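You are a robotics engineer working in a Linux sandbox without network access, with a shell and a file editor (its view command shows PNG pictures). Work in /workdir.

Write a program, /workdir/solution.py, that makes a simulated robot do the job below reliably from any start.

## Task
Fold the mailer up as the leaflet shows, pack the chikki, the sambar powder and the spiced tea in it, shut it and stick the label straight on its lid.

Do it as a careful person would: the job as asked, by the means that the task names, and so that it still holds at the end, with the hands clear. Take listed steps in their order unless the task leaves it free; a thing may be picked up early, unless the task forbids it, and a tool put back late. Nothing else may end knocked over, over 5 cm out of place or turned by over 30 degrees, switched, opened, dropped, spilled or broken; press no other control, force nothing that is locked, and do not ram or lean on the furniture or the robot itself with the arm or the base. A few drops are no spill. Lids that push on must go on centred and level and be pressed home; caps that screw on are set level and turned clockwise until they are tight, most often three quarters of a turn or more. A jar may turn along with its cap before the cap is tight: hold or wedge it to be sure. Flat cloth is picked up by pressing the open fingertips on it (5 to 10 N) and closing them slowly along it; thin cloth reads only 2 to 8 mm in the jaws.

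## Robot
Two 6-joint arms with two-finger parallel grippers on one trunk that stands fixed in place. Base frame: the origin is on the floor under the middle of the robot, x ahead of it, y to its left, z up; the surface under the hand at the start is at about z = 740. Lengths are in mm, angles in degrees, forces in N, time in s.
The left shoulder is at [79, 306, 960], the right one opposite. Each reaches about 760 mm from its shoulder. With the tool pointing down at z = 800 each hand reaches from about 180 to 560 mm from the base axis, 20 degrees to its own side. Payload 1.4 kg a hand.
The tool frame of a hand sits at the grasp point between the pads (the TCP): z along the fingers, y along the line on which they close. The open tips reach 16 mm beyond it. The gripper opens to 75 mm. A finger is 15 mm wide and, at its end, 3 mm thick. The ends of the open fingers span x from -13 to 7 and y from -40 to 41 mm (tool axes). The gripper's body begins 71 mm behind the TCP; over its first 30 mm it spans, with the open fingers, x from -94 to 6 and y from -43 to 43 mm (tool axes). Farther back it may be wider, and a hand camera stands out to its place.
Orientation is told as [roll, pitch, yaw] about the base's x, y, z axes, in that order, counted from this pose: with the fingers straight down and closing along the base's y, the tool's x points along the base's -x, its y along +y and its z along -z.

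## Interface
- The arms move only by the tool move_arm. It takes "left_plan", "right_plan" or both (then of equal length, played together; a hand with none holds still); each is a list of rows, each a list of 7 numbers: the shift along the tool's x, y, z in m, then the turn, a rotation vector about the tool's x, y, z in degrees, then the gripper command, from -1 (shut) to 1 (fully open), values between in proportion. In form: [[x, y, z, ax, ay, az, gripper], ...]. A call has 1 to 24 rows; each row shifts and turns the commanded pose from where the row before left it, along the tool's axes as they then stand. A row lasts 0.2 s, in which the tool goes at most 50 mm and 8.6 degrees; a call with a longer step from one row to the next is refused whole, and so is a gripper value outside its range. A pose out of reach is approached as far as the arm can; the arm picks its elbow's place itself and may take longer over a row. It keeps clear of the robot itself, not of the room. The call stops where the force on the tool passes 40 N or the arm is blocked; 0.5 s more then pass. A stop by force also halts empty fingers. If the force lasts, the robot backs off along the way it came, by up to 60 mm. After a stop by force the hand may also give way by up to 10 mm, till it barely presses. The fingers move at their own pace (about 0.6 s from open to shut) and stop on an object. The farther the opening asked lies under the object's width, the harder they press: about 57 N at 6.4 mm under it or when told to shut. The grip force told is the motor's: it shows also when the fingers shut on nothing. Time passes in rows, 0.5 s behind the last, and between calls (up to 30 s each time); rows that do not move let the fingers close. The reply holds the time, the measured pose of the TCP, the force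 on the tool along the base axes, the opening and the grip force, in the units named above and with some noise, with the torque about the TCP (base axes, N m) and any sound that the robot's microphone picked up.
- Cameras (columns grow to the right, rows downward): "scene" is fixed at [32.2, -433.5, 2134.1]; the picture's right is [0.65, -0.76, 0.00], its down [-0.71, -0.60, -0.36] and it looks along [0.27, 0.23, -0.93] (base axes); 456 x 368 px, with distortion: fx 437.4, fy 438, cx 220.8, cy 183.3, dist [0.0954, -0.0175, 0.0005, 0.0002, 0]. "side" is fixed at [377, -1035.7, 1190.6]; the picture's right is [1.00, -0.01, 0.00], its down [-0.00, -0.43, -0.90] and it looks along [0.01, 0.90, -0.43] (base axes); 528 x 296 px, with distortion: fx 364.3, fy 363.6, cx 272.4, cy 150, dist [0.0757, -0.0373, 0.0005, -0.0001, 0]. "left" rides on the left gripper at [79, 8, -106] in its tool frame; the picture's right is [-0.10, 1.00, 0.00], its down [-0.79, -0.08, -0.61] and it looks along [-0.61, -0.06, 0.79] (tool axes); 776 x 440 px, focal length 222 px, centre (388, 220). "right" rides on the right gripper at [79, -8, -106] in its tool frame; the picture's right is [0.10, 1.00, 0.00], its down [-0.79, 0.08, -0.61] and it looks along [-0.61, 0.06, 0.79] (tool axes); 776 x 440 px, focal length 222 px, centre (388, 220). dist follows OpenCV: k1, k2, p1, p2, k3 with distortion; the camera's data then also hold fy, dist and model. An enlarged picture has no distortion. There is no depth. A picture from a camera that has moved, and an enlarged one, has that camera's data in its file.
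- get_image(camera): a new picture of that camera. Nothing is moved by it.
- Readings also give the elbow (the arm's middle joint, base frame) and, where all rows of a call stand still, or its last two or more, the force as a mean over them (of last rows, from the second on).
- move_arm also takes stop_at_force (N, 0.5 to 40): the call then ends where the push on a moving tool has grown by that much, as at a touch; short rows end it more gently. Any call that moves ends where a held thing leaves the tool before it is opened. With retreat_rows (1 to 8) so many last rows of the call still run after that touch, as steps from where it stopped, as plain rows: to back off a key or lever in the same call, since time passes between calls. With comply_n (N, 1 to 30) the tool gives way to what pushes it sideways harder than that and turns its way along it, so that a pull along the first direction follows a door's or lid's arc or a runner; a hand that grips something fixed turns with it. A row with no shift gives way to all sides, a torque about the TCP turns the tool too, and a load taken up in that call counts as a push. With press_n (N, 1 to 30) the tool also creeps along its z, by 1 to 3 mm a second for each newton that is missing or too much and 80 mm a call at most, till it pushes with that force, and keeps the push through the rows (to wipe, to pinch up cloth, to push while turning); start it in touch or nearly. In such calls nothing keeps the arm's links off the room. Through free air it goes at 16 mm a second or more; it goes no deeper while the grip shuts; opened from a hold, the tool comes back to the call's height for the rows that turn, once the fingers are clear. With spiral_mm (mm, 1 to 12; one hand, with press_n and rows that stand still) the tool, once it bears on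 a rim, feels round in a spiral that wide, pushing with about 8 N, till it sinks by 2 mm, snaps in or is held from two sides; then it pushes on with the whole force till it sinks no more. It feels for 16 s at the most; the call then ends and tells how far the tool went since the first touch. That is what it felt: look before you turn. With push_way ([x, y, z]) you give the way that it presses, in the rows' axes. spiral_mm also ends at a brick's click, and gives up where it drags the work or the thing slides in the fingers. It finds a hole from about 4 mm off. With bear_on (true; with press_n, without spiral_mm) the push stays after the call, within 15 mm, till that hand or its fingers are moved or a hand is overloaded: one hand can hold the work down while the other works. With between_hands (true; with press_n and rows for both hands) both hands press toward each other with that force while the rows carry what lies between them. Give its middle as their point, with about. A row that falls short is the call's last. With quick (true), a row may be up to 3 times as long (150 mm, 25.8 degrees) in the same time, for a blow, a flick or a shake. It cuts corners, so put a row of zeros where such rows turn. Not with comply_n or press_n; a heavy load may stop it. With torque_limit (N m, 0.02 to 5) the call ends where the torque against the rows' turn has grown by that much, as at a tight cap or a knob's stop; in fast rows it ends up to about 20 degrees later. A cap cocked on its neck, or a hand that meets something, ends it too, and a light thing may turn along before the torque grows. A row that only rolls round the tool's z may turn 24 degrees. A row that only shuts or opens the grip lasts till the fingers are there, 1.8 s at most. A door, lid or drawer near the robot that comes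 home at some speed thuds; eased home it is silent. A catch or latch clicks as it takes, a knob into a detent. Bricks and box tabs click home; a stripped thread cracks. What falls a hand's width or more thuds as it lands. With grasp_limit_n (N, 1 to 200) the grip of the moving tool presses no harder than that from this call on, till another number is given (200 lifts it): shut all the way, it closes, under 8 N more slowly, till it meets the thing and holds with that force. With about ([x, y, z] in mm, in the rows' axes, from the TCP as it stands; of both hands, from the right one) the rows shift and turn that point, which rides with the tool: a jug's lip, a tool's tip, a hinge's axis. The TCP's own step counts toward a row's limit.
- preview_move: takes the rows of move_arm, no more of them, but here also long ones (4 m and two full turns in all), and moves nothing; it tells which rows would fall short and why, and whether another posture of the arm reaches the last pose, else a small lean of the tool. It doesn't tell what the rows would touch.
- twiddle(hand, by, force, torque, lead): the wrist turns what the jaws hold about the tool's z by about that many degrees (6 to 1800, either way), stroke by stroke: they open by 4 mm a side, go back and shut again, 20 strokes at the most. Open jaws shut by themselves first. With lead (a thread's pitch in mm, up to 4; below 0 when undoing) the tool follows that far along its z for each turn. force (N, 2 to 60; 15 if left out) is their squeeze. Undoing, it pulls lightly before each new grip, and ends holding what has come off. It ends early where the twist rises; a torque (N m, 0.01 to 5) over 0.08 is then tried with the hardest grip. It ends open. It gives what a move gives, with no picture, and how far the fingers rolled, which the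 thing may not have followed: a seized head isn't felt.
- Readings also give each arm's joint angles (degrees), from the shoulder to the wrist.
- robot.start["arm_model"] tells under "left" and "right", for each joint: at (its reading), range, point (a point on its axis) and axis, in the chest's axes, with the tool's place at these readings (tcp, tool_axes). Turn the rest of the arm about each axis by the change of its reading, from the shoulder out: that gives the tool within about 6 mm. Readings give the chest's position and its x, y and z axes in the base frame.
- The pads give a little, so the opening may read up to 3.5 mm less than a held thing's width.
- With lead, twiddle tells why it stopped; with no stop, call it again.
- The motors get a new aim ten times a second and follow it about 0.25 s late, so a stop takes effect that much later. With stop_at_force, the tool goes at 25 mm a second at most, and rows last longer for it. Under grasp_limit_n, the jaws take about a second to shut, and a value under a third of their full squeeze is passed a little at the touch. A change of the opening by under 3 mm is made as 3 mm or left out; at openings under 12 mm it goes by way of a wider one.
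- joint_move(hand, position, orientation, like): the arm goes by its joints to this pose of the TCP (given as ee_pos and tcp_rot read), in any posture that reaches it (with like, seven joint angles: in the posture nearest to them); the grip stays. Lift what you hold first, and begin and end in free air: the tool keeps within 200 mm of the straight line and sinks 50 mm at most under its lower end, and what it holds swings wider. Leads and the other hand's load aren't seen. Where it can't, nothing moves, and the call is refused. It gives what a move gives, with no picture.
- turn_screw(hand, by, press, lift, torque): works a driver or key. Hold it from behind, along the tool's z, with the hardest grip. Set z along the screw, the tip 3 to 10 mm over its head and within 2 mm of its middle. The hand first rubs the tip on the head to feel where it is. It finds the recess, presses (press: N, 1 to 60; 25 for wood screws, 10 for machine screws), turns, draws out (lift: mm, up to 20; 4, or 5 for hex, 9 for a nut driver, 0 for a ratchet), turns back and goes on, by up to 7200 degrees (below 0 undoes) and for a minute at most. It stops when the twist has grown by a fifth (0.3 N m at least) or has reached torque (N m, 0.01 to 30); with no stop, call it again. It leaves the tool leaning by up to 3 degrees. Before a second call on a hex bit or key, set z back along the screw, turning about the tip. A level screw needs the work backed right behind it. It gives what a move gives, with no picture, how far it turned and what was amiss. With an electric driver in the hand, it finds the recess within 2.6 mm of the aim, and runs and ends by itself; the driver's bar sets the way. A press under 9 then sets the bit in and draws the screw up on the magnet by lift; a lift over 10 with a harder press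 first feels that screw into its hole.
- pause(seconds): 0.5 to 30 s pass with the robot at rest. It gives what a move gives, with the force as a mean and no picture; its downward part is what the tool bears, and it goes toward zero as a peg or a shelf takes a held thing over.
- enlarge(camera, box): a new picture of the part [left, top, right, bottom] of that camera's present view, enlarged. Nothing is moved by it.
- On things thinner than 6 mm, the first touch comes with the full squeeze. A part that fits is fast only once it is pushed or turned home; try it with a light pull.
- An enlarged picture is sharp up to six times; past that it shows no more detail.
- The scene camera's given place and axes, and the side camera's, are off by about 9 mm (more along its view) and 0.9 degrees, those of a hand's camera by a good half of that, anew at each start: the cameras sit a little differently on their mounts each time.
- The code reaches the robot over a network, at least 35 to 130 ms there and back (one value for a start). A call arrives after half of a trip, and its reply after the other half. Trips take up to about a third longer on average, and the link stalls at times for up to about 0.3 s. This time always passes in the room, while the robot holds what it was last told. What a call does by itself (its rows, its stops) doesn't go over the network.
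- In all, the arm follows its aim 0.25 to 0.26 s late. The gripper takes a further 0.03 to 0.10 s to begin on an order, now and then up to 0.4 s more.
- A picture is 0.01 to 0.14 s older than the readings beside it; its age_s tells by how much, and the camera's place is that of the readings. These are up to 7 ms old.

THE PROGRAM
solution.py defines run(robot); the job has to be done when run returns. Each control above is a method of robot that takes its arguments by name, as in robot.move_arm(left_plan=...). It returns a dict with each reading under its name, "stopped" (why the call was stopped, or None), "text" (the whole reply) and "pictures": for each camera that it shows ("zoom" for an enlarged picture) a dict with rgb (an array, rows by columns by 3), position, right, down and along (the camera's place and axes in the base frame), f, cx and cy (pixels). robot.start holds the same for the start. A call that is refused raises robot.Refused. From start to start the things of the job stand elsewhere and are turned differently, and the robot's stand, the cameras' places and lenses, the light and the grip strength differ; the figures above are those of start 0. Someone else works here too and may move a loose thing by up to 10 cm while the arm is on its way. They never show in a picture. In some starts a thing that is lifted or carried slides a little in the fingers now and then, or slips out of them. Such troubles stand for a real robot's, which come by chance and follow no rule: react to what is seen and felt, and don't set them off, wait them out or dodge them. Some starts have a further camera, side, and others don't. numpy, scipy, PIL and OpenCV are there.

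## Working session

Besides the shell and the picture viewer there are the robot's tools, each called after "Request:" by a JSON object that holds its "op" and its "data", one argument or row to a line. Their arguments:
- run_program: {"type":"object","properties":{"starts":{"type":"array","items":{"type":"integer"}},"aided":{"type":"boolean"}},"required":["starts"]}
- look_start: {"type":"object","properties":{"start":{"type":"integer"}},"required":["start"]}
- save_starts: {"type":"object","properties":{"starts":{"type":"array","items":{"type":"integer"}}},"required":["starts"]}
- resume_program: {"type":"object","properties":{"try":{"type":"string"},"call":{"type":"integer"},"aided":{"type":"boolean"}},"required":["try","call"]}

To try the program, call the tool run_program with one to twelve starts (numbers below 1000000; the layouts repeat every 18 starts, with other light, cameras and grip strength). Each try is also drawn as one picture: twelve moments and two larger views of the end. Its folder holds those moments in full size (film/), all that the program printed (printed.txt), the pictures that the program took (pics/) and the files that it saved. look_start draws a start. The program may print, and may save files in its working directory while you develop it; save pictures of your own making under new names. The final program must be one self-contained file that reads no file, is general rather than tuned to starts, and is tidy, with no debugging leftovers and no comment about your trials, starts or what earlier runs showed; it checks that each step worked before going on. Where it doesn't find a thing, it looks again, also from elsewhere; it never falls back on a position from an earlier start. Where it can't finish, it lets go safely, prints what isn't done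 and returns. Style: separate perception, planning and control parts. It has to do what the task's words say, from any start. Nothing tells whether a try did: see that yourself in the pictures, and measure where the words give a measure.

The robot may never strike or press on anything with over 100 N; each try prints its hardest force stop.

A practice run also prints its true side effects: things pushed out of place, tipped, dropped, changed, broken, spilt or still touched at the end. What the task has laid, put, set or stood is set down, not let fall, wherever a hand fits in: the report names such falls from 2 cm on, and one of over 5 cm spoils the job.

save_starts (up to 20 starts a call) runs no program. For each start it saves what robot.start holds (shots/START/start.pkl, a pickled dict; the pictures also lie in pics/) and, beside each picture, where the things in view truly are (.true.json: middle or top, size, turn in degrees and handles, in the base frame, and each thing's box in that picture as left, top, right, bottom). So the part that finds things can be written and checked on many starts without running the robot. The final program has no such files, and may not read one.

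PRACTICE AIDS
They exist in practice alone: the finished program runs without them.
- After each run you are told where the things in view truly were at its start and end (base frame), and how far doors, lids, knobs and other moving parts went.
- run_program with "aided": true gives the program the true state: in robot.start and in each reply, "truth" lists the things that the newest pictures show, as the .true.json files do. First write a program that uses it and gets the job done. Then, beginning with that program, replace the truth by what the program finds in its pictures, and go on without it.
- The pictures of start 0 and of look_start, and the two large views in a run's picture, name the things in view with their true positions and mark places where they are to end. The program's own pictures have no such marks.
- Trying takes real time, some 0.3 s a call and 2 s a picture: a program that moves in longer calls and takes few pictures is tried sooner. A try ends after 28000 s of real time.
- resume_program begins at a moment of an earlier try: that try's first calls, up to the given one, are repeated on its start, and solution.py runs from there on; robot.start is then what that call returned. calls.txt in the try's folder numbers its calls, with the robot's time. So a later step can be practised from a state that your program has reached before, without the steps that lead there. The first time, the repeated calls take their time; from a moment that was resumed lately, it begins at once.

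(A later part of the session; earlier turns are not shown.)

```bash
cd /workdir; sed -n 1,290p dev/ops.py
```

```text
def moved(shift=6,turn=1.5,**k): B.loosen(shift,turn)
def expect(d):
    for k,(v,s) in d.items(): B.expect(k,v,s)
    fix()
class Track:
    def __init__(s,h): s.h,s.off=h,np.zeros(3)
    def __call__(s,*aims,tag=None,gain=0.8,**k):
        h=s.h; why=go(h,*[a.moved(s.off) for a in aims],**k)
        e=apply(inverse(M)@h.tcp,aims[-1].on)-aims[-1].place; s.off=(s.off-gain*e).clip(-30,30); s.e=e
        if tag is not None: P('#%d'%RB.n,tag,h.name[0],'err',e,'rot',turn_of((inverse(M)@h.tcp)[:3,:3]@aims[-1].rotation.T),'off',s.off,'F',h.force@M[:3,:3],'g%.1f'%h.gap,tr())
        return why
def shove(goal,N=3):
    G=inverse(M)@goal; A={};C={}
    for h in m.hands:
        s=-h.sign; e=1 if apply(G,(s*155,0,0))[1]<0 else -1
        C[h]=Aim((s*156,e*64,0),stance(90+90*h.sign,s*5),0,(0,0,16)); A[h]=C[h].moved((s*12,e*12,0))
        swing(h,A[h].moved((0,0,50)))
    both(*[[A[h].moved((0,0,8)),A[h].moved((0,0,0)),A[h].but(push=(0,0,-N))] for h in m.hands],step=10)
    n=int(np.linalg.norm(G[:3,3])/10+abs(turn_of(G[:3,:3])[2])/4)+1
    ways=[]
    for h in m.hands:
        w=[A[h]]+[C[h].into(blend(np.eye(4),G,i/n)) for i in range(n+1)]
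        d=[unit(b.place-a.place) for a,b in zip(w,w[1:])]; d.append(d[-1])
        ways.append([a.but(push=vec(0,0,-N)+0.5*N*e) for a,e in zip(w,d)])
    both(*ways)
    both(*[[w[-1].but(push=(0,0,0)).moved((0,0,3)),w[-1].but(push=(0,0,0)).moved((0,0,70))] for w in ways])
    B.assume([0,1,3],[*goal[:2,3],heading(goal[:,0])],[10,10,3]); fix(); look(L,'shoved')
def clamp(h,name,along,width,inset,flip,press=19,top=40,lim=14,hold=2,lat=6):
    p=PANELS[name]; parent=np.eye(4); span=width-inset
    R0=rot(p.axis*-3)@tool((0,0,-1),-p.out*flip); A0=p.crease+p.axis*along+p.out*inset+EZ*1.5
    def aim(th,g,cmd,force,dz=0,on=1,lat=0):
        a=Aim(A0,rot(p.axis*th)@R0,cmd,(0,flip*g/2,16)); o=vec(0,flip*g/2*on,16)
        return a.but(on=o,place=apply(a.tcp,o),push=-EZ*force-p.out*lat).moved((0,0,dz))
    g=min(span+7,75); tip=lambda s:apply(inverse(M)@h.tcp,(0,s*flip*h.gap/2,16)); gf=lambda:'g%.1f/%.0f'%(h.gap,m.reply[h.name+'_grip_force'])
    swing(h,aim(0,g,g,0,30)); look(h,'clamp',quiet=True); T=Track(h); T(aim(0,g,g,0,10),gain=0.7); T.off[2]=0
    T(aim(0,g,g,0,0),aim(0,g,g,6,0,0),aim(0,g,g,press,0,0.55),step=4,gain=0)
    c=span-14; o=['A%.1f,z%.1f'%((tip(1)-p.crease)@p.out,tip(1)[2])]
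    m.play({h:[aim(0,span,c,press,0,0.6).moved(T.off).into(M)]*6},grasp_limit_n=lim)
    o+=[gf(),'B%.1f,z%.1f'%((tip(-1)-p.crease)@p.out-width,tip(-1)[2])]; sp=h.gap
    why=go(h,aim(0,sp,c,press,0,0.8,lat=lat),*[aim(t,sp,c,press,lat=lat) for t in np.linspace(0,top,int(top/3)+2)[1:]],ok=True); o+=[gf(),tr()]
    wait(hold); r=0.5*(top-10)+9; gg=min(h.gap+10,75)
    go(h,aim(r,sp,c,press,lat=lat/2),aim(r,sp,gg,press*.7),aim(r,sp,gg,6),aim(r,sp,gg,0,8),aim(0,sp,gg,0,60),step=20,turn=6,ok=True,grasp_limit_n=200)
    P(short(name),h.name[0],*o); moved(); r=0.42*(top-7); expect({name:(r*0.7,7)})
    if name=='back': expect({'base':(r*0.7,8)})
    m.resync(h); look(h,'clamped')
def hold(h,x,y,N=17,lean=40,gap=75):
    s=-h.sign; a=Aim((x,y,3),stance(90-90*s,s*lean),gap,(7,0,16))
    swing(h,a.moved((0,0,30))); go(h,a.moved((0,0,10))); go(h,a.moved((0,0,0)),a.but(push=(0,0,-N)),step=4)
def unhold(h,up=40):
    a=here(h).but(push=(0,0,0)); go(h,a.moved((0,0,2)),a.moved((0,0,6)),a.moved(EZ*6-a.rotation[:,2]*up))
def crease_len(name): return {'front':190,'back':190,'lid':174,'flap':165}.get(name) or {'front ear':58,'back ear':58,'wing':106,'outer':120,'top':113,'inner':112}[name[0]]
def moment(th,L): return np.sign(th)*2.2*L*np.radians(min(abs(th),0.343*abs(th)+7))
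def pad_aim(name,along,width,Rt,flip,gaps,ang=None):
    """pad of finger on side -flip pushes the edge, then its tip the face"""
    p=PANELS[name]; parent=placed(p.parent,ang or ANG); Rp=parent[:3,:3].T@Rt; k=2.2*crease_len(name)*np.pi/180
    def at_(th,over,H=0,load=1,out=0,dz=0):
        gap=gaps(th) if callable(gaps) else gaps
        Bn=p.bend(th); d=Bn[:3,:3]@p.out; n=Bn[:3,2]; edge=apply(Bn,p.crease+p.axis*along+p.out*width-EZ*1.5)
        z=Rp[:,2]; z2=unit(z-p.axis*(z@p.axis))
        if z2@n<0: tip=edge+z*over/(z@z2); rad=width
        else: tip=edge-d*over; rad=width-over
        f=n*load*k*(0.343*th+7)/rad-d*H
        return Aim(tip+p.out*out+EZ*dz,Rp,gap,(5,-flip*gap/2,16),f).into(parent)
    return at_
def face(name,spot,way,flip,gap,ang,off=0):
    """fingertips at spot (flat blank), pointing along heading `way` in the panel's plane"""
    Rt=tool((cosd(way),sind(way),0),EZ*flip)
    return Aim((*spot,1.5+off),Rt,gap,(0,0,16)).into(placed(name,ang))
def wing_aim(s,spot):
    nm=('wing',s)
    def a(back,lid,fold,lam,gap=0,load=1,axial=4,out=0,off=0):
        ang={'back':back,'lid':lid,nm:fold}; way=90+s*(90+lam)
        r=face(nm,(s*spot[0]-out*cosd(way),spot[1]-out*sind(way)),way,s,gap,ang,off)
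        Bk=placed('back',ang)[:3,:3]; V=(moment(back,190)-moment(lid,174))/62.7+0.4
        return r.but(push=load*(V*Bk[:,2]-axial*Bk[:,1]))
    return a
def deep_hold(h,x,N=16,lean=22):
    s=-h.sign; Rt=stance(90-90*s,s*lean)
    def a(y,z,g,n=0): return Aim((x+s*z*sind(lean)/cosd(lean),y,3+z),Rt,g,(7,0,16),(0,0,-n))
    swing(h,a(-45,115,75)); go(h,a(-45,40,75),step=30); go(h,a(-50,8,75),a(-52,0,75,3),step=8)
    go(h,a(-57,0,30,3),a(-59,0,0,3),a(-59,0,0,3),a(-59,0,0,3),a(-59,0,0,N),step=15,tag='deep'); moved(); expect({'base':(0,1)}); return a
def deep_off(h):
    x=here(h).but(push=(0,0,0)); go(h,x,x.but(gap=25).moved((0,0,1)),x.but(gap=25).moved((0,0,3)),x.but(gap=25).moved(-x.rotation[:,2]*90),ok=True)
def push_front(top=146):
    hold(L,-20,85,17,40)
    Rt=stance(0,30,10); flip=1 if Rt[1,1]>0 else -1
    a=pad_aim('front',-15,62.3,Rt,flip,lambda t:np.interp(t,(45,100),(75,25))); th=ANG['front']; ov=62*sind(th)
    swing(R,a(th,ov,0,0,14,40)); moved(3,1); look(R,'front'); T=Track(R)
    T(a(th,ov,0,0,12,10)); T(a(th,ov,0,0,12,0),a(th,ov,0,0,12,0).but(push=(0,0,-2)),step=5,gain=0)
    T(a(th,ov,3,0,0,0).but(push=(0,3,-2)),a(th,ov,5,0.3),step=4,tag='edge',gain=0)
    H=lambda t:np.interp(t,(10,30,60,90),(6,4,1,0)); O=lambda t:np.interp(t,(50,90),(ov,18))
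    ts=[th,30,50,70,90,108,124,136,top,top]
    for t0,t1 in zip(ts,ts[1:]):
        T(*[a(t,O(t),H(t)) for t in np.linspace(t0,t1,5)[1:]],tag=t1,gain=0.6)
    expect({'front':(top,5),('front ear',1):(-25,10),('front ear',-1):(-25,10)}); look(R,'over'); wait(5); show(R)
    go(R,*[a(t,18,0,(t-90)/(top-90)).moved(T.off*(t-90)/(top-90)) for t in np.linspace(top,90,5)],a(80,18,0,0),a(80,18,0,0,0,50))
    expect({'front':(87,5),('front ear',1):(-12,8),('front ear',-1):(-12,8)}); unhold(L); look(R,'front done')
def raise_back(h,top=148):
    s=-h.sign; nm=('wing',s); a=wing_aim(s,(105,170)); o=other(h); fold=35
    def ready(lam):
        b,l,w=ANG['back'],ANG['lid'],ANG[nm]; Lid=placed('lid',ANG)
        return b,l,a(b,l,fold,lam,32,0).moved(-Lid[:3,2]*(fold-w)/5.5),Lid[:3,:3]@vec(s*cosd(lam),sind(lam),0)*55
    b,l,x,out=ready(10); swing(h,x.moved(out+EZ*10),keep=True); B.loosen(0,0,[0,1,4,3]+[1]*13); look(h,'wing'); b,l,x,out=ready(10); T=Track(h)
    T(x.moved(out*0.8)); T(x,tag='in'); T(*[a(b,l,fold,10,0,0)]*3,tag='shut',gain=0); st=dict(bias=0,now=(b,l,fold))
    def to(p,lam,load=1,gain=0.7,n=5):
        T(*[a(*q,lam,0,load) for q in np.linspace(st['now'],p,n)[1:]],gain=0); st['now']=p
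        x=a(*p,lam); got=inverse(M)@h.tcp; dphi=turn_of(got[:3,:3]@x.rotation.T)[0]; Bk=placed('back',{'back':p[0]}); Ld=placed('lid',{'back':p[0],'lid':p[1]})
        felt=p[0]+np.degrees((T.e-Ld[:3,2]*np.radians(dphi)*48)@Bk[:3,2]/62.7); phi=p[0]+p[1]+dphi
        expect({'back':(felt+st['bias'],8),'lid':(phi-felt-st['bias'],10),nm:(p[2],5),'base':(1,3),'front':(ANG['front'],3)}); moved(1.5,0.7)
        i,j=B.index('back'),B.index('lid'); B.observe(lambda:vec(B.values[i]+B.values[j]),vec(phi),3.0,[i,j])
        if look(o,str(np.round(p)),quiet=True)>0.45: st['bias']=ANG['back']-felt
        miss=p[0]-ANG['back']; T.off=T.off+gain*Bk[:3,2]*np.radians(miss)*62.7
        P('#%d'%RB.n,np.round(p),'felt %.0f phi %.0f seen %.0f %.0f'%(felt,phi,ANG['back'],ANG['lid']),'e',T.e,'off',T.off,'F',h.force@M[:3,:3],tr()); return miss
    for p in ((50,-8),(80,-15),(100,-20),(112,-25)): to((*p,fold),10)
    wait(2); T.off*=0.3; to((66,-13,fold),10,0.2,0); T.off*=0
    b,l=ANG['back']-2,ANG['lid']; T(*[a(b,l,fold,10,14,0)]*2,*[a(b,l,fold,t,14,0) for t in (15,20,26,32,32)],gain=0,tag='regrip'); T(*[a(b,l,fold,32,0,0)]*3,gain=0,tag='shut'); st['now']=(b,l,fold)
    for p in ((100,-32),(122,-44),(138,-51),(top,-55)): miss=to((*p,30),32)
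    for i in range(3):
        if abs(miss)<2: break
        miss=to((top,-55,30),32,n=4)
    zoom('side',(0,30,60),90); wait(5); off=T.off; end=(88,-29,5)
    go(h,*[a(*p[:3],32,0,p[3]).moved(off*p[3]) for p in np.linspace((top,-55,30,1),(*end,0),8)[1:]],tag='return')
    go(h,a(*end,32,30,0),a(*end,32,30,0),a(*end,32,30,0,out=50),tag='off',ok=True)
    moved(3,1); expect({'back':(end[0],6),'lid':(end[1],8),nm:(10,8)}); look(h,'passed')
def touching(a,n):
    """the same aim, with the closed fingertips' foremost point along n at the place"""
    d=n@a.rotation; b=hand_balls(a.gap)[:8]; w=np.exp(b@d/1.5); c=w@b/w.sum()
    return a.but(on=c+d*((b@d).max()+1.8-c@d))
def poke(name,spot,ang,force=0,off=0,side=1):
    """fingertips on a panel's outer (side 1) or inner face, pushing along its normal"""
    Fr=placed(name,{**ANG,**ang}); n=Fr[:3,2]*side
    return Aim(apply(Fr,(*spot,1.5-1.5*side))-n*off,FINGERS_DOWN,0,(0,0,14),n*force),n
def plan_pokes(h,pokes,tag='',rots=STANCES):
    """pokes: (name, spot, angles, force, off)"""
    made=[poke(*p) for p in pokes]
    aims=plan(h,[(a.moved(-n*4),rots,p[2],[p[0]],12) for (a,n),p in zip(made,pokes)],tag=tag)
    return [touching(a.but(rotation=b.rotation),n) for (a,n),b in zip(made,aims)]
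def ear_grip(name,psi,flip,ang,gap=0,r=39,z=34,out=0):
    p=PANELS[name]; s,e=p.out[0],np.sign(p.crease[1]); d=vec(-s*sind(psi),-e*cosd(psi),0)
    return Aim(vec(p.crease[0]+s*r,e*(59+z),1.5)-d*out,tool(d,EZ*flip),gap,(0,0,16)).into(placed(name,{**ANG,**ang}))
def best_of(h,options,tag='',arm=True):
    """options: {key: [(aim, angles, touched, working)]}"""
    keys=list(options); least=np.full(len(keys),9.0)
    for i,(a,an,t,w) in enumerate(options[keys[0]]):
        T=np.array([options[k][i][0].into(M).tcp for k in keys]); q,mar=h.errors.reading_for(T)
        e=np.min([mar/14,*room(h,{**ANG,**an},t,arm).eases(arm_balls(h.errors,q,a.gap),w).values()],0); least=np.minimum(least,e)
    k=keys[least.argmax()]; P('best',tag,h.name[0],k,'%.2f'%least.max(),*[score(h,a,{**ANG,**an},t,w,arm) for a,an,t,w in options[k]]); return k
def ear(h,name,top=146):
    w=PANELS[name].parent; w0=min(ANG[w],84); th=ANG[name]; tilt=8*(w=='back'); ts=np.linspace(th+12,top,7); rest=0.657*(top-10.6)
    def opts(psi,flip):
        first={name:th+12,w:ANG[w]+tilt*0}
        return [(ear_grip(name,psi,flip,first,20,out=o),{},[name],100) for o in (35,0)]+[(ear_grip(name,psi,flip,{name:t,w:w0},3),{name:t,w:w0},[name],100) for t in ts[1:]]
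    psi,flip=best_of(h,{(psi,flip):opts(psi,flip) for psi in range(-10,61,5) for flip in SIDES},short(name),False)
    s=-h.sign; steady(other(h),[(-s*140,y) for y in (-40,0,40)],[x[0] for x in opts(psi,flip)[::2]+opts(psi,flip)[-1:]])
    def start(out,gap=20):
        a=ear_grip(name,psi,flip,{name:ANG[name]+12},gap,out=out); b=ear_grip(name,psi,flip,{},gap,out=out); return a.moved(ear_grip(name,psi,flip,{}).place-ear_grip(name,psi,flip,{name:ANG[name]+12}).place)
    swing(h,start(50),keep=True); look(h,'ear',quiet=True); T=Track(h); T(start(35)); T(start(0),tag='at',step=20,gain=0.5)
    g=lambda t,gap=0,out=0:ear_grip(name,psi,flip,{name:t,w:w0},gap,out=out)
    T(*[start(0,0)]*3,gain=0,tag='shut')
    for a,b in ((ts[0],ts[2]),(ts[2],ts[4]),(ts[4],ts[6])): T(*[g(t) for t in np.linspace(a,b,9)[1:]],gain=0,tag=round(b),turn=7); P('   tq',m.reply[h.name+'_ft_torque'])
    lag=-turn_of((inverse(M)@h.tcp)[:3,:3]@g(top).rotation.T)@placed(w,{w:w0})[:3,:3]@PANELS[name].axis
    T(*[g(top+lag)]*6,gain=0,tag='lag %.1f'%lag); wait(4); show(h); P('   tq',m.reply[h.name+'_ft_torque'])
    T(*[g(t) for t in np.linspace(top,rest,9)[1:]],gain=0,turn=7,tag='back'); P('   tq',m.reply[h.name+'_ft_torque'])
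    go(h,g(rest,20),g(rest,20),g(rest,20),g(rest,20,50),ok=True); expect({name:(rest,8)}); moved(2,1); look(h,'ear done')
def steady(h,spots,sweep,N=17,angles=({},),z=3,touched=['table','base',('outer',1),('outer',-1)]):
    """press the blank down with hand h, clear of the other hand's aims"""
    o=other(h); swept=np.array([balls(o,a) for a in sweep])
    if h.aim.push.any():
        if arm_gap(h.balls(),swept)>18 and min(abs(here(h).place[0]-x) for x,y in spots)<20: return
        unhold(h)
    best=None; rots=M[:3,:3]@STANCES[STANCES[:,2,2]<-0.6]
    for x,y in spots:
        a=Aim((x,y,z+4),FINGERS_DOWN,0,(0,0,14)).into(M); e=9
        for i,an in enumerate(angles):
            q,ee=rate_stances(h.errors,a,rots,Room(M,{**ANG,**an},BLOCKS,swept if i==0 else None,touched),12); e=np.minimum(e,ee)
        v=np.minimum(e,1.5)-0.5*(1+rots[:,2,2])-0.1*(q[:,5]/100)**2
        if best is None or v.max()>best[0]: best=v.max(),(x,y),M[:3,:3].T@rots[v.argmax()]
    a=touching(Aim((*best[1],z),best[2],0),-EZ); P('steady',h.name[0],'%.2f'%best[0],best[1],desc(a.rotation))
    swing(h,a.moved(-a.rotation[:,2]*35))
    if z>10: look(h,'steady',quiet=True)
    T=Track(h); T(a.moved((0,0,8))); T(a,a.but(push=(0,0,-N)),step=4,gain=0,tag='steady' if z>10 else None)
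def strip(s,outer,rel,first=0): return {('outer',s):outer,('top',s):(rel-first)/2,('inner',s):(rel+first)/2}
def side_tool(s,lean,pitch,yaw=0): return rot(EZ*yaw)@rot(EY*s*lean)@rot(EX*pitch)@stance(-90)
def raise_side(h,s,hold=True):
    nm=('inner',s); names=[nm,('outer',s),('top',s),'table']; y=-s   # finger on tool side y*flip is the outer one
    def grip(ang,pitch,gap=0,out=0,y0=0):
        al=sum(ang.values()); Rt=side_tool(s,90-al,pitch)
        return Aim(apply(placed(nm,ang),(s*(217+out),y0,1.5)),Rt,gap,(0,0,16))
    def scoop(pitch,x,z=1,gap=30,lean=52):
        Rt=side_tool(s,lean,pitch); k=np.sign(Rt[0,1]*s); return Aim((s*x,0,z),Rt,gap,(0,k*(gap/2+3),16))
    way=[strip(s,12,28,14),strip(s,30,24,14),strip(s,60,20,14),strip(s,90,18,14)]
    def opts(pitch): return [(scoop(pitch,245,4),{},names,30),(scoop(pitch,220,4),{},names,30)]+[(grip(a,pitch,3),a,names,30) for a in way]
    pitch=best_of(h,{p:opts(p) for p in range(-20,25,5)},'raise',False)
    if hold: steady(other(h),[(-s*x,yy) for x in (10,40) for yy in (-15,15)],[o[0] for o in opts(pitch)[2:]]+[roll_aim(s,a,l,10) for a,l in ((150,25),(270,0))],angles=[{},strip(s,90,90)])
    swing(h,scoop(pitch,255,40),keep=True); look(h,'scoop'); T=Track(h); T(scoop(pitch,245,10)); T(scoop(pitch,242,2),gain=0.6)
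    T(scoop(pitch,228,1),scoop(pitch,218,2).but(push=(-s*1,0,0)),step=6,gain=0)
    a=grip(way[0],pitch); T(*[scoop(pitch,218,2).toward(a,t) for t in (.25,.5,.75,1,1,1)],gain=0,tag='shut')
    for a,b in zip(way,way[1:]):
        T(*[grip({k:a[k]+(b[k]-a[k])*t for k in a},pitch) for t in (.25,.5,.75,1)],gain=0.5,step=20)
    wait(3); show(h); end=strip(s,52,16,14)
    T(*[grip({k:b[k]+(end[k]-b[k])*t for k in a},pitch) for t in (.25,.5,.75,1)],gain=0,step=20)
    go(h,*[grip(end,pitch,25)]*3,grip(end,pitch,25,45),ok=True); expect({k:(v,7) for k,v in end.items()}); moved(2,1); look(h,'raised')
def roll_aim(s,alpha,lean,pitch,outer=90,d=42,gap=None,y0=-8,off=0):
    """the inner finger's tip on the inner wall at absolute angle alpha, the outer finger at the outer wall"""
    ang=strip(s,outer,alpha-outer); Fr=placed(('inner',s),ang); tip=apply(Fr,(s*(168.1+d),y0,-off)); Rt=side_tool(s,lean,pitch); k=-np.sign(Rt[0,1]*s)
    if gap is None:
        top=apply(placed(('outer',s),ang),(s*161.2,y0,0)); across=-k*Rt[:,1]
        gap=np.clip(max((top-tip)@across,(s*99.7-tip[0])/across[0])+np.interp(alpha,(170,200),(10,0)),0,70)
    back=np.interp(alpha,(150,210),(3.5,0))
    return Aim(tip,Rt,gap,(0,k*(gap/2+back),16))
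def roll_side(h,s):
    nm=('inner',s); names=[nm,('outer',s),('top',s)]; o0=ANG['outer',s]; a0=sum(ANG[k] for k in names)
    path=[(a0,38,o0,60),(110,35,70,60),(135,32,80,60),(160,27,87,60),(180,22,87,None),(200,14,87,None),(220,6,88,None),(240,0,89,None),(255,0,90,None),(270,0,90,None)]
    def opts(pitch): return [(roll_aim(s,a,l,pitch,o,gap=g),strip(s,o,a-o),names+[('front ear',s),('back ear',s)]*(a>170),80) for a,l,o,g in path]
    pitch=best_of(h,{p:opts(p) for p in range(-10,25,5)},'roll')
    first=lambda off:roll_aim(s,sum(ANG[k] for k in names),38,pitch,ANG['outer',s],gap=60,off=off,d=46)
    swing(h,first(25),keep=True); look(h,'roll'); T=Track(h); T(first(12))
    for a,l,o,g in path[1:]:
        x=roll_aim(s,a,l,pitch,o,gap=g,d=46); ang=strip(s,o,a-o); n=placed(nm,ang)[:3,2]; f=n*moment((a-o)/2,112)/46
        x=x.but(push=f*(np.interp(a,(180,220),(1,0)),1,1)-EX*s*np.interp(a,(135,180,220),(0,1.5,0))-EZ*np.interp(a,(180,240),(0,3)))
        T(x,gain=0.5 if a<200 else vec(0,0,0.5),tag=a if a>170 else None,step=10,ok=True); sound()
        if a in(240,): zoom('side',(s*60,0,40),50)
    T(*[x.but(gap=0,place=apply(x.tcp,(0,0,16)),on=(0,0,16))]*4,gain=0,tag='pinch',ok=True); sound(); zoom('side',(s*60,0,40),50); wait(2)
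    x=here(h).but(push=(0,0,0)); go(h,*[x.but(gap=30)]*4,tag='open',ok=True); go(h,x.but(gap=30).moved(-x.rotation[:,2]*75),tag='up'); expect({k:(90,4) for k in names}); moved(2,1); look(h,'rolled')
def sound():
    for l in m.reply['text'].split('\n'):
        if 'click' in l or 'sound' in l.lower() or 'hear' in l: P('   SOUND',l[:200])
def ear_hold(h,name,sweep,N=14):
    w=PANELS[name].parent; o=other(h); swept=np.array([balls(o,a) for a in sweep]); w0=ANG[w]; th=min(ANG[name],86)
    if h.aim.push.any(): unhold(h); m.resync(h)
    g=lambda psi,flip,wa,gap,out=0:ear_grip(name,psi,flip,{w:wa,name:th},gap,r=37,z=36,out=out)
    best=None
    for psi in range(-30,50,5):
        for flip in SIDES:
            e=[]
            for wa,gap,out in ((w0,22,30),(w0,22,0),(90,3,0)):
                a=g(psi,flip,wa,gap,out); d=Room(M,{**ANG,w:wa},BLOCKS,swept if wa==90 else None,[name]).eases(balls(h,a),100); d['reach']=h.margin(a.into(M))/14; e.append(min((v,str(k)) for k,v in d.items()))
            v=min(min(e)[0],1.3)-abs(psi)/200
            if best is None or v>best[0]: best=v,psi,flip,e
    _,psi,flip,e=best; P('ear hold',psi,flip,[('%.2f'%v,k) for v,k in e])
    swing(h,g(psi,flip,w0,22,50)); look(h,'ear hold'); w0=ANG[w]; th=ANG[name]; T=Track(h); T(g(psi,flip,w0,22,30)); T(g(psi,flip,w0,22,0),gain=0.5,tag='at'); T(*[g(psi,flip,w0,0)]*4,gain=0,tag='shut')
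    T(*[g(psi,flip,wa,0).but(push=(0,0,-n)) for wa,n in zip(np.linspace(w0,91,6),np.linspace(3,N,6))],gain=0,tag='upright'); expect({w:(90,2)})
def wall_aim(s,gap,dz=0,N=0,pitch=15,y=-12,lean=0): 
    Rt=side_tool(s,lean,pitch); return Aim(vec(s*94.8,y,40)-Rt[:,2]*dz,Rt,gap,(0,0,16),(0,0,-N))
def wall_hold(h,s,N=12,**k):
    swing(h,wall_aim(s,32,50,**k),keep=True); T=Track(h); T(wall_aim(s,32,32,**k)); T(wall_aim(s,32,0,**k),gain=0.5); T(*[wall_aim(s,0,**k)]*4,wall_aim(s,0,0,N,**k),gain=0,tag='wall held')
def let_go(h,gap=25,back=60):
    x=here(h).but(push=(0,0,0)); go(h,x,*[x.but(gap=gap)]*3,x.but(gap=gap).moved(-x.rotation[:,2]*back),ok=True)
def eases_of(h,aims,rm,working):
    q,mar=h.errors.reading_for(np.array([a.into(M).tcp for a in aims]))
    return np.min([mar/14,*rm.eases(arm_balls(h.errors,q,aims[0].gap),working).values()],0)
def pinch_hold(h,sweep,angles,N=12):
    o=other(h); swept=np.array([balls(o,a) for a in sweep]); s=-h.sign; C=[]
    walls=['front',('outer',s),('top',s),('inner',s),('front ear',s),('back ear',s)]
    if EXTRA.get('held')==h.name and arm_gap(h.balls(),swept)>15 and min(room(h,{**ANG,**an},walls+['base','table'],False).gap(h.balls()) for an in angles)>6: return
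    if EXTRA.get('held'): let_go(L if EXTRA['held']=='left' else R); EXTRA['held']=None
    for flip in SIDES:
        for t in range(-45,46,15):
            C+=[face('front',(s*x,-100),90+t,flip,0,ANG) for x in (30,55,70)]+[face(('outer',s),(s*139,y),90+s*90+t,flip,0,ANG,3.4) for y in (-35,-15,10)]
    e=np.min([eases_of(h,[a.but(gap=12) for a in C],Room(M,{**ANG,**an},BLOCKS,swept if i==0 else None,walls),40) for i,an in enumerate(angles)],0)
    e=np.minimum(e,eases_of(h,[a.but(gap=30).moved(-a.rotation[:,2]*30) for a in C],room(h,None,walls,False),40))
    v=np.minimum(e,1.4)-0.5*(1+np.array([a.rotation[2,2] for a in C])); a=C[v.argmax()]; P('pinch hold',h.name[0],'%.2f'%e[v.argmax()],a.place,desc(a.rotation))
    g=lambda gap,out=0:a.but(gap=gap).moved(-a.rotation[:,2]*out)
    swing(h,g(30,50)); T=Track(h); T(g(30,32)); T(g(30),gain=0.5); T(*[g(0)]*4,g(0).but(push=(0,0,-N)),gain=0); EXTRA['held']=h.name
def bend(h,name,spots,ways,top,hold,lids=(-25,-10,5),leave=None):
    th=ANG[name]; l00=ANG['lid']; rest=max(0.635*(top-10.6),th); ts=np.linspace(0,1,7)
    def g(k,l,t,gap=0,out=0):
        spot,way,flip=k[:3]; return face(name,vec(*spot)-out*vec(cosd(way),sind(way)),way,flip,gap,{**ANG,'lid':l,name:t})
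    last=lambda k:leave-14 if leave else np.clip(l00,k[4]-10,k[4]+10)
    def path(k): return [(l00,th)]+[(np.interp(t,(0,.35,1),(l00,k[3],k[4])),th+(top-th)*t) for t in ts[1:]]
    def opts(k): return [(g(k,l00,th,34,42),{},[name],100)]+[(g(k,l,t,3),{'lid':l,name:t},[name],100) for l,t in path(k)]+[(g(k,last(k),rest,34,38),{'lid':last(k),name:rest},[name],100)]
    O={(sp,w,f,a,b):None for sp in spots for w in ways for f in SIDES for a in lids for b in lids}
    keys=list(O); oo=[opts(k) for k in keys]; least=np.full(len(keys),1.3)
    for i in range(len(oo[0])):
        groups={}
        for j,o in enumerate(oo): groups.setdefault(tuple(o[i][1].values()),[]).append(j)
        for js in groups.values(): least[js]=np.minimum(least[js],eases_of(h,[oo[j][i][0] for j in js],room(h,{**ANG,**oo[js[0]][i][1]},[name],False),100))
    j=(least-np.array([abs(k[3]-l00)+abs(k[4]-k[3]) for k in keys])/200).argmax(); k=keys[j]; P('bend',short(name),h.name[0],k,*[score(h,a,{**ANG,**an},t,w,False) for a,an,t,w in oo[j]])
    if least[j]<0.1: raise Halt('no grip')
    top_hold(other(h),[o[0] for o in oo[j][::2]+oo[j][-2:]],[o[1] for o in oo[j][1::3]])
    swing(h,g(k,l00,th,34,42),keep=True); look(h,'bend',quiet=True); th,l00=ANG[name],ANG['lid']; T=Track(h); T(g(k,l00,th,34,35)); T(g(k,l00,th,34),step=20,gain=0.5); T(*[g(k,l00,th)]*3,gain=0)
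    if h.gap<1: raise Halt('missed')
    p=path(k)
    for i in (0,2,4): T(*[g(k,*x) for a,b in zip(p[i:i+2],p[i+1:i+3]) for x in np.linspace(a,b,5)[1:]],gain=0.3,turn=7)
    wait(hold); show(h)
    le=leave or last(k); T(*[g(k,*x) for x in np.linspace((k[4],top),(le,rest),9)[1:]],gain=0,turn=7)
    if leave: wait(3); le-=14; T(g(k,le,rest),gain=0)
    go(h,*[g(k,le,rest,34)]*3,g(k,le,rest,34,40),ok=True); expect({name:(rest,8),'lid':(le,5)}); moved(2,1); look(h,'bent')
def seat(h,s):
    a=touching(Aim((s*94.8,-15,66),side_tool(s,0,10),0),-EZ); swing(h,a.moved((0,0,40))); look(h,'seat'); T=Track(h); T(a.moved((0,0,10))); T(a,a.but(push=(0,0,-12)),step=4,gain=0,tag='seated'); sound(); unhold(h); show(h)
```

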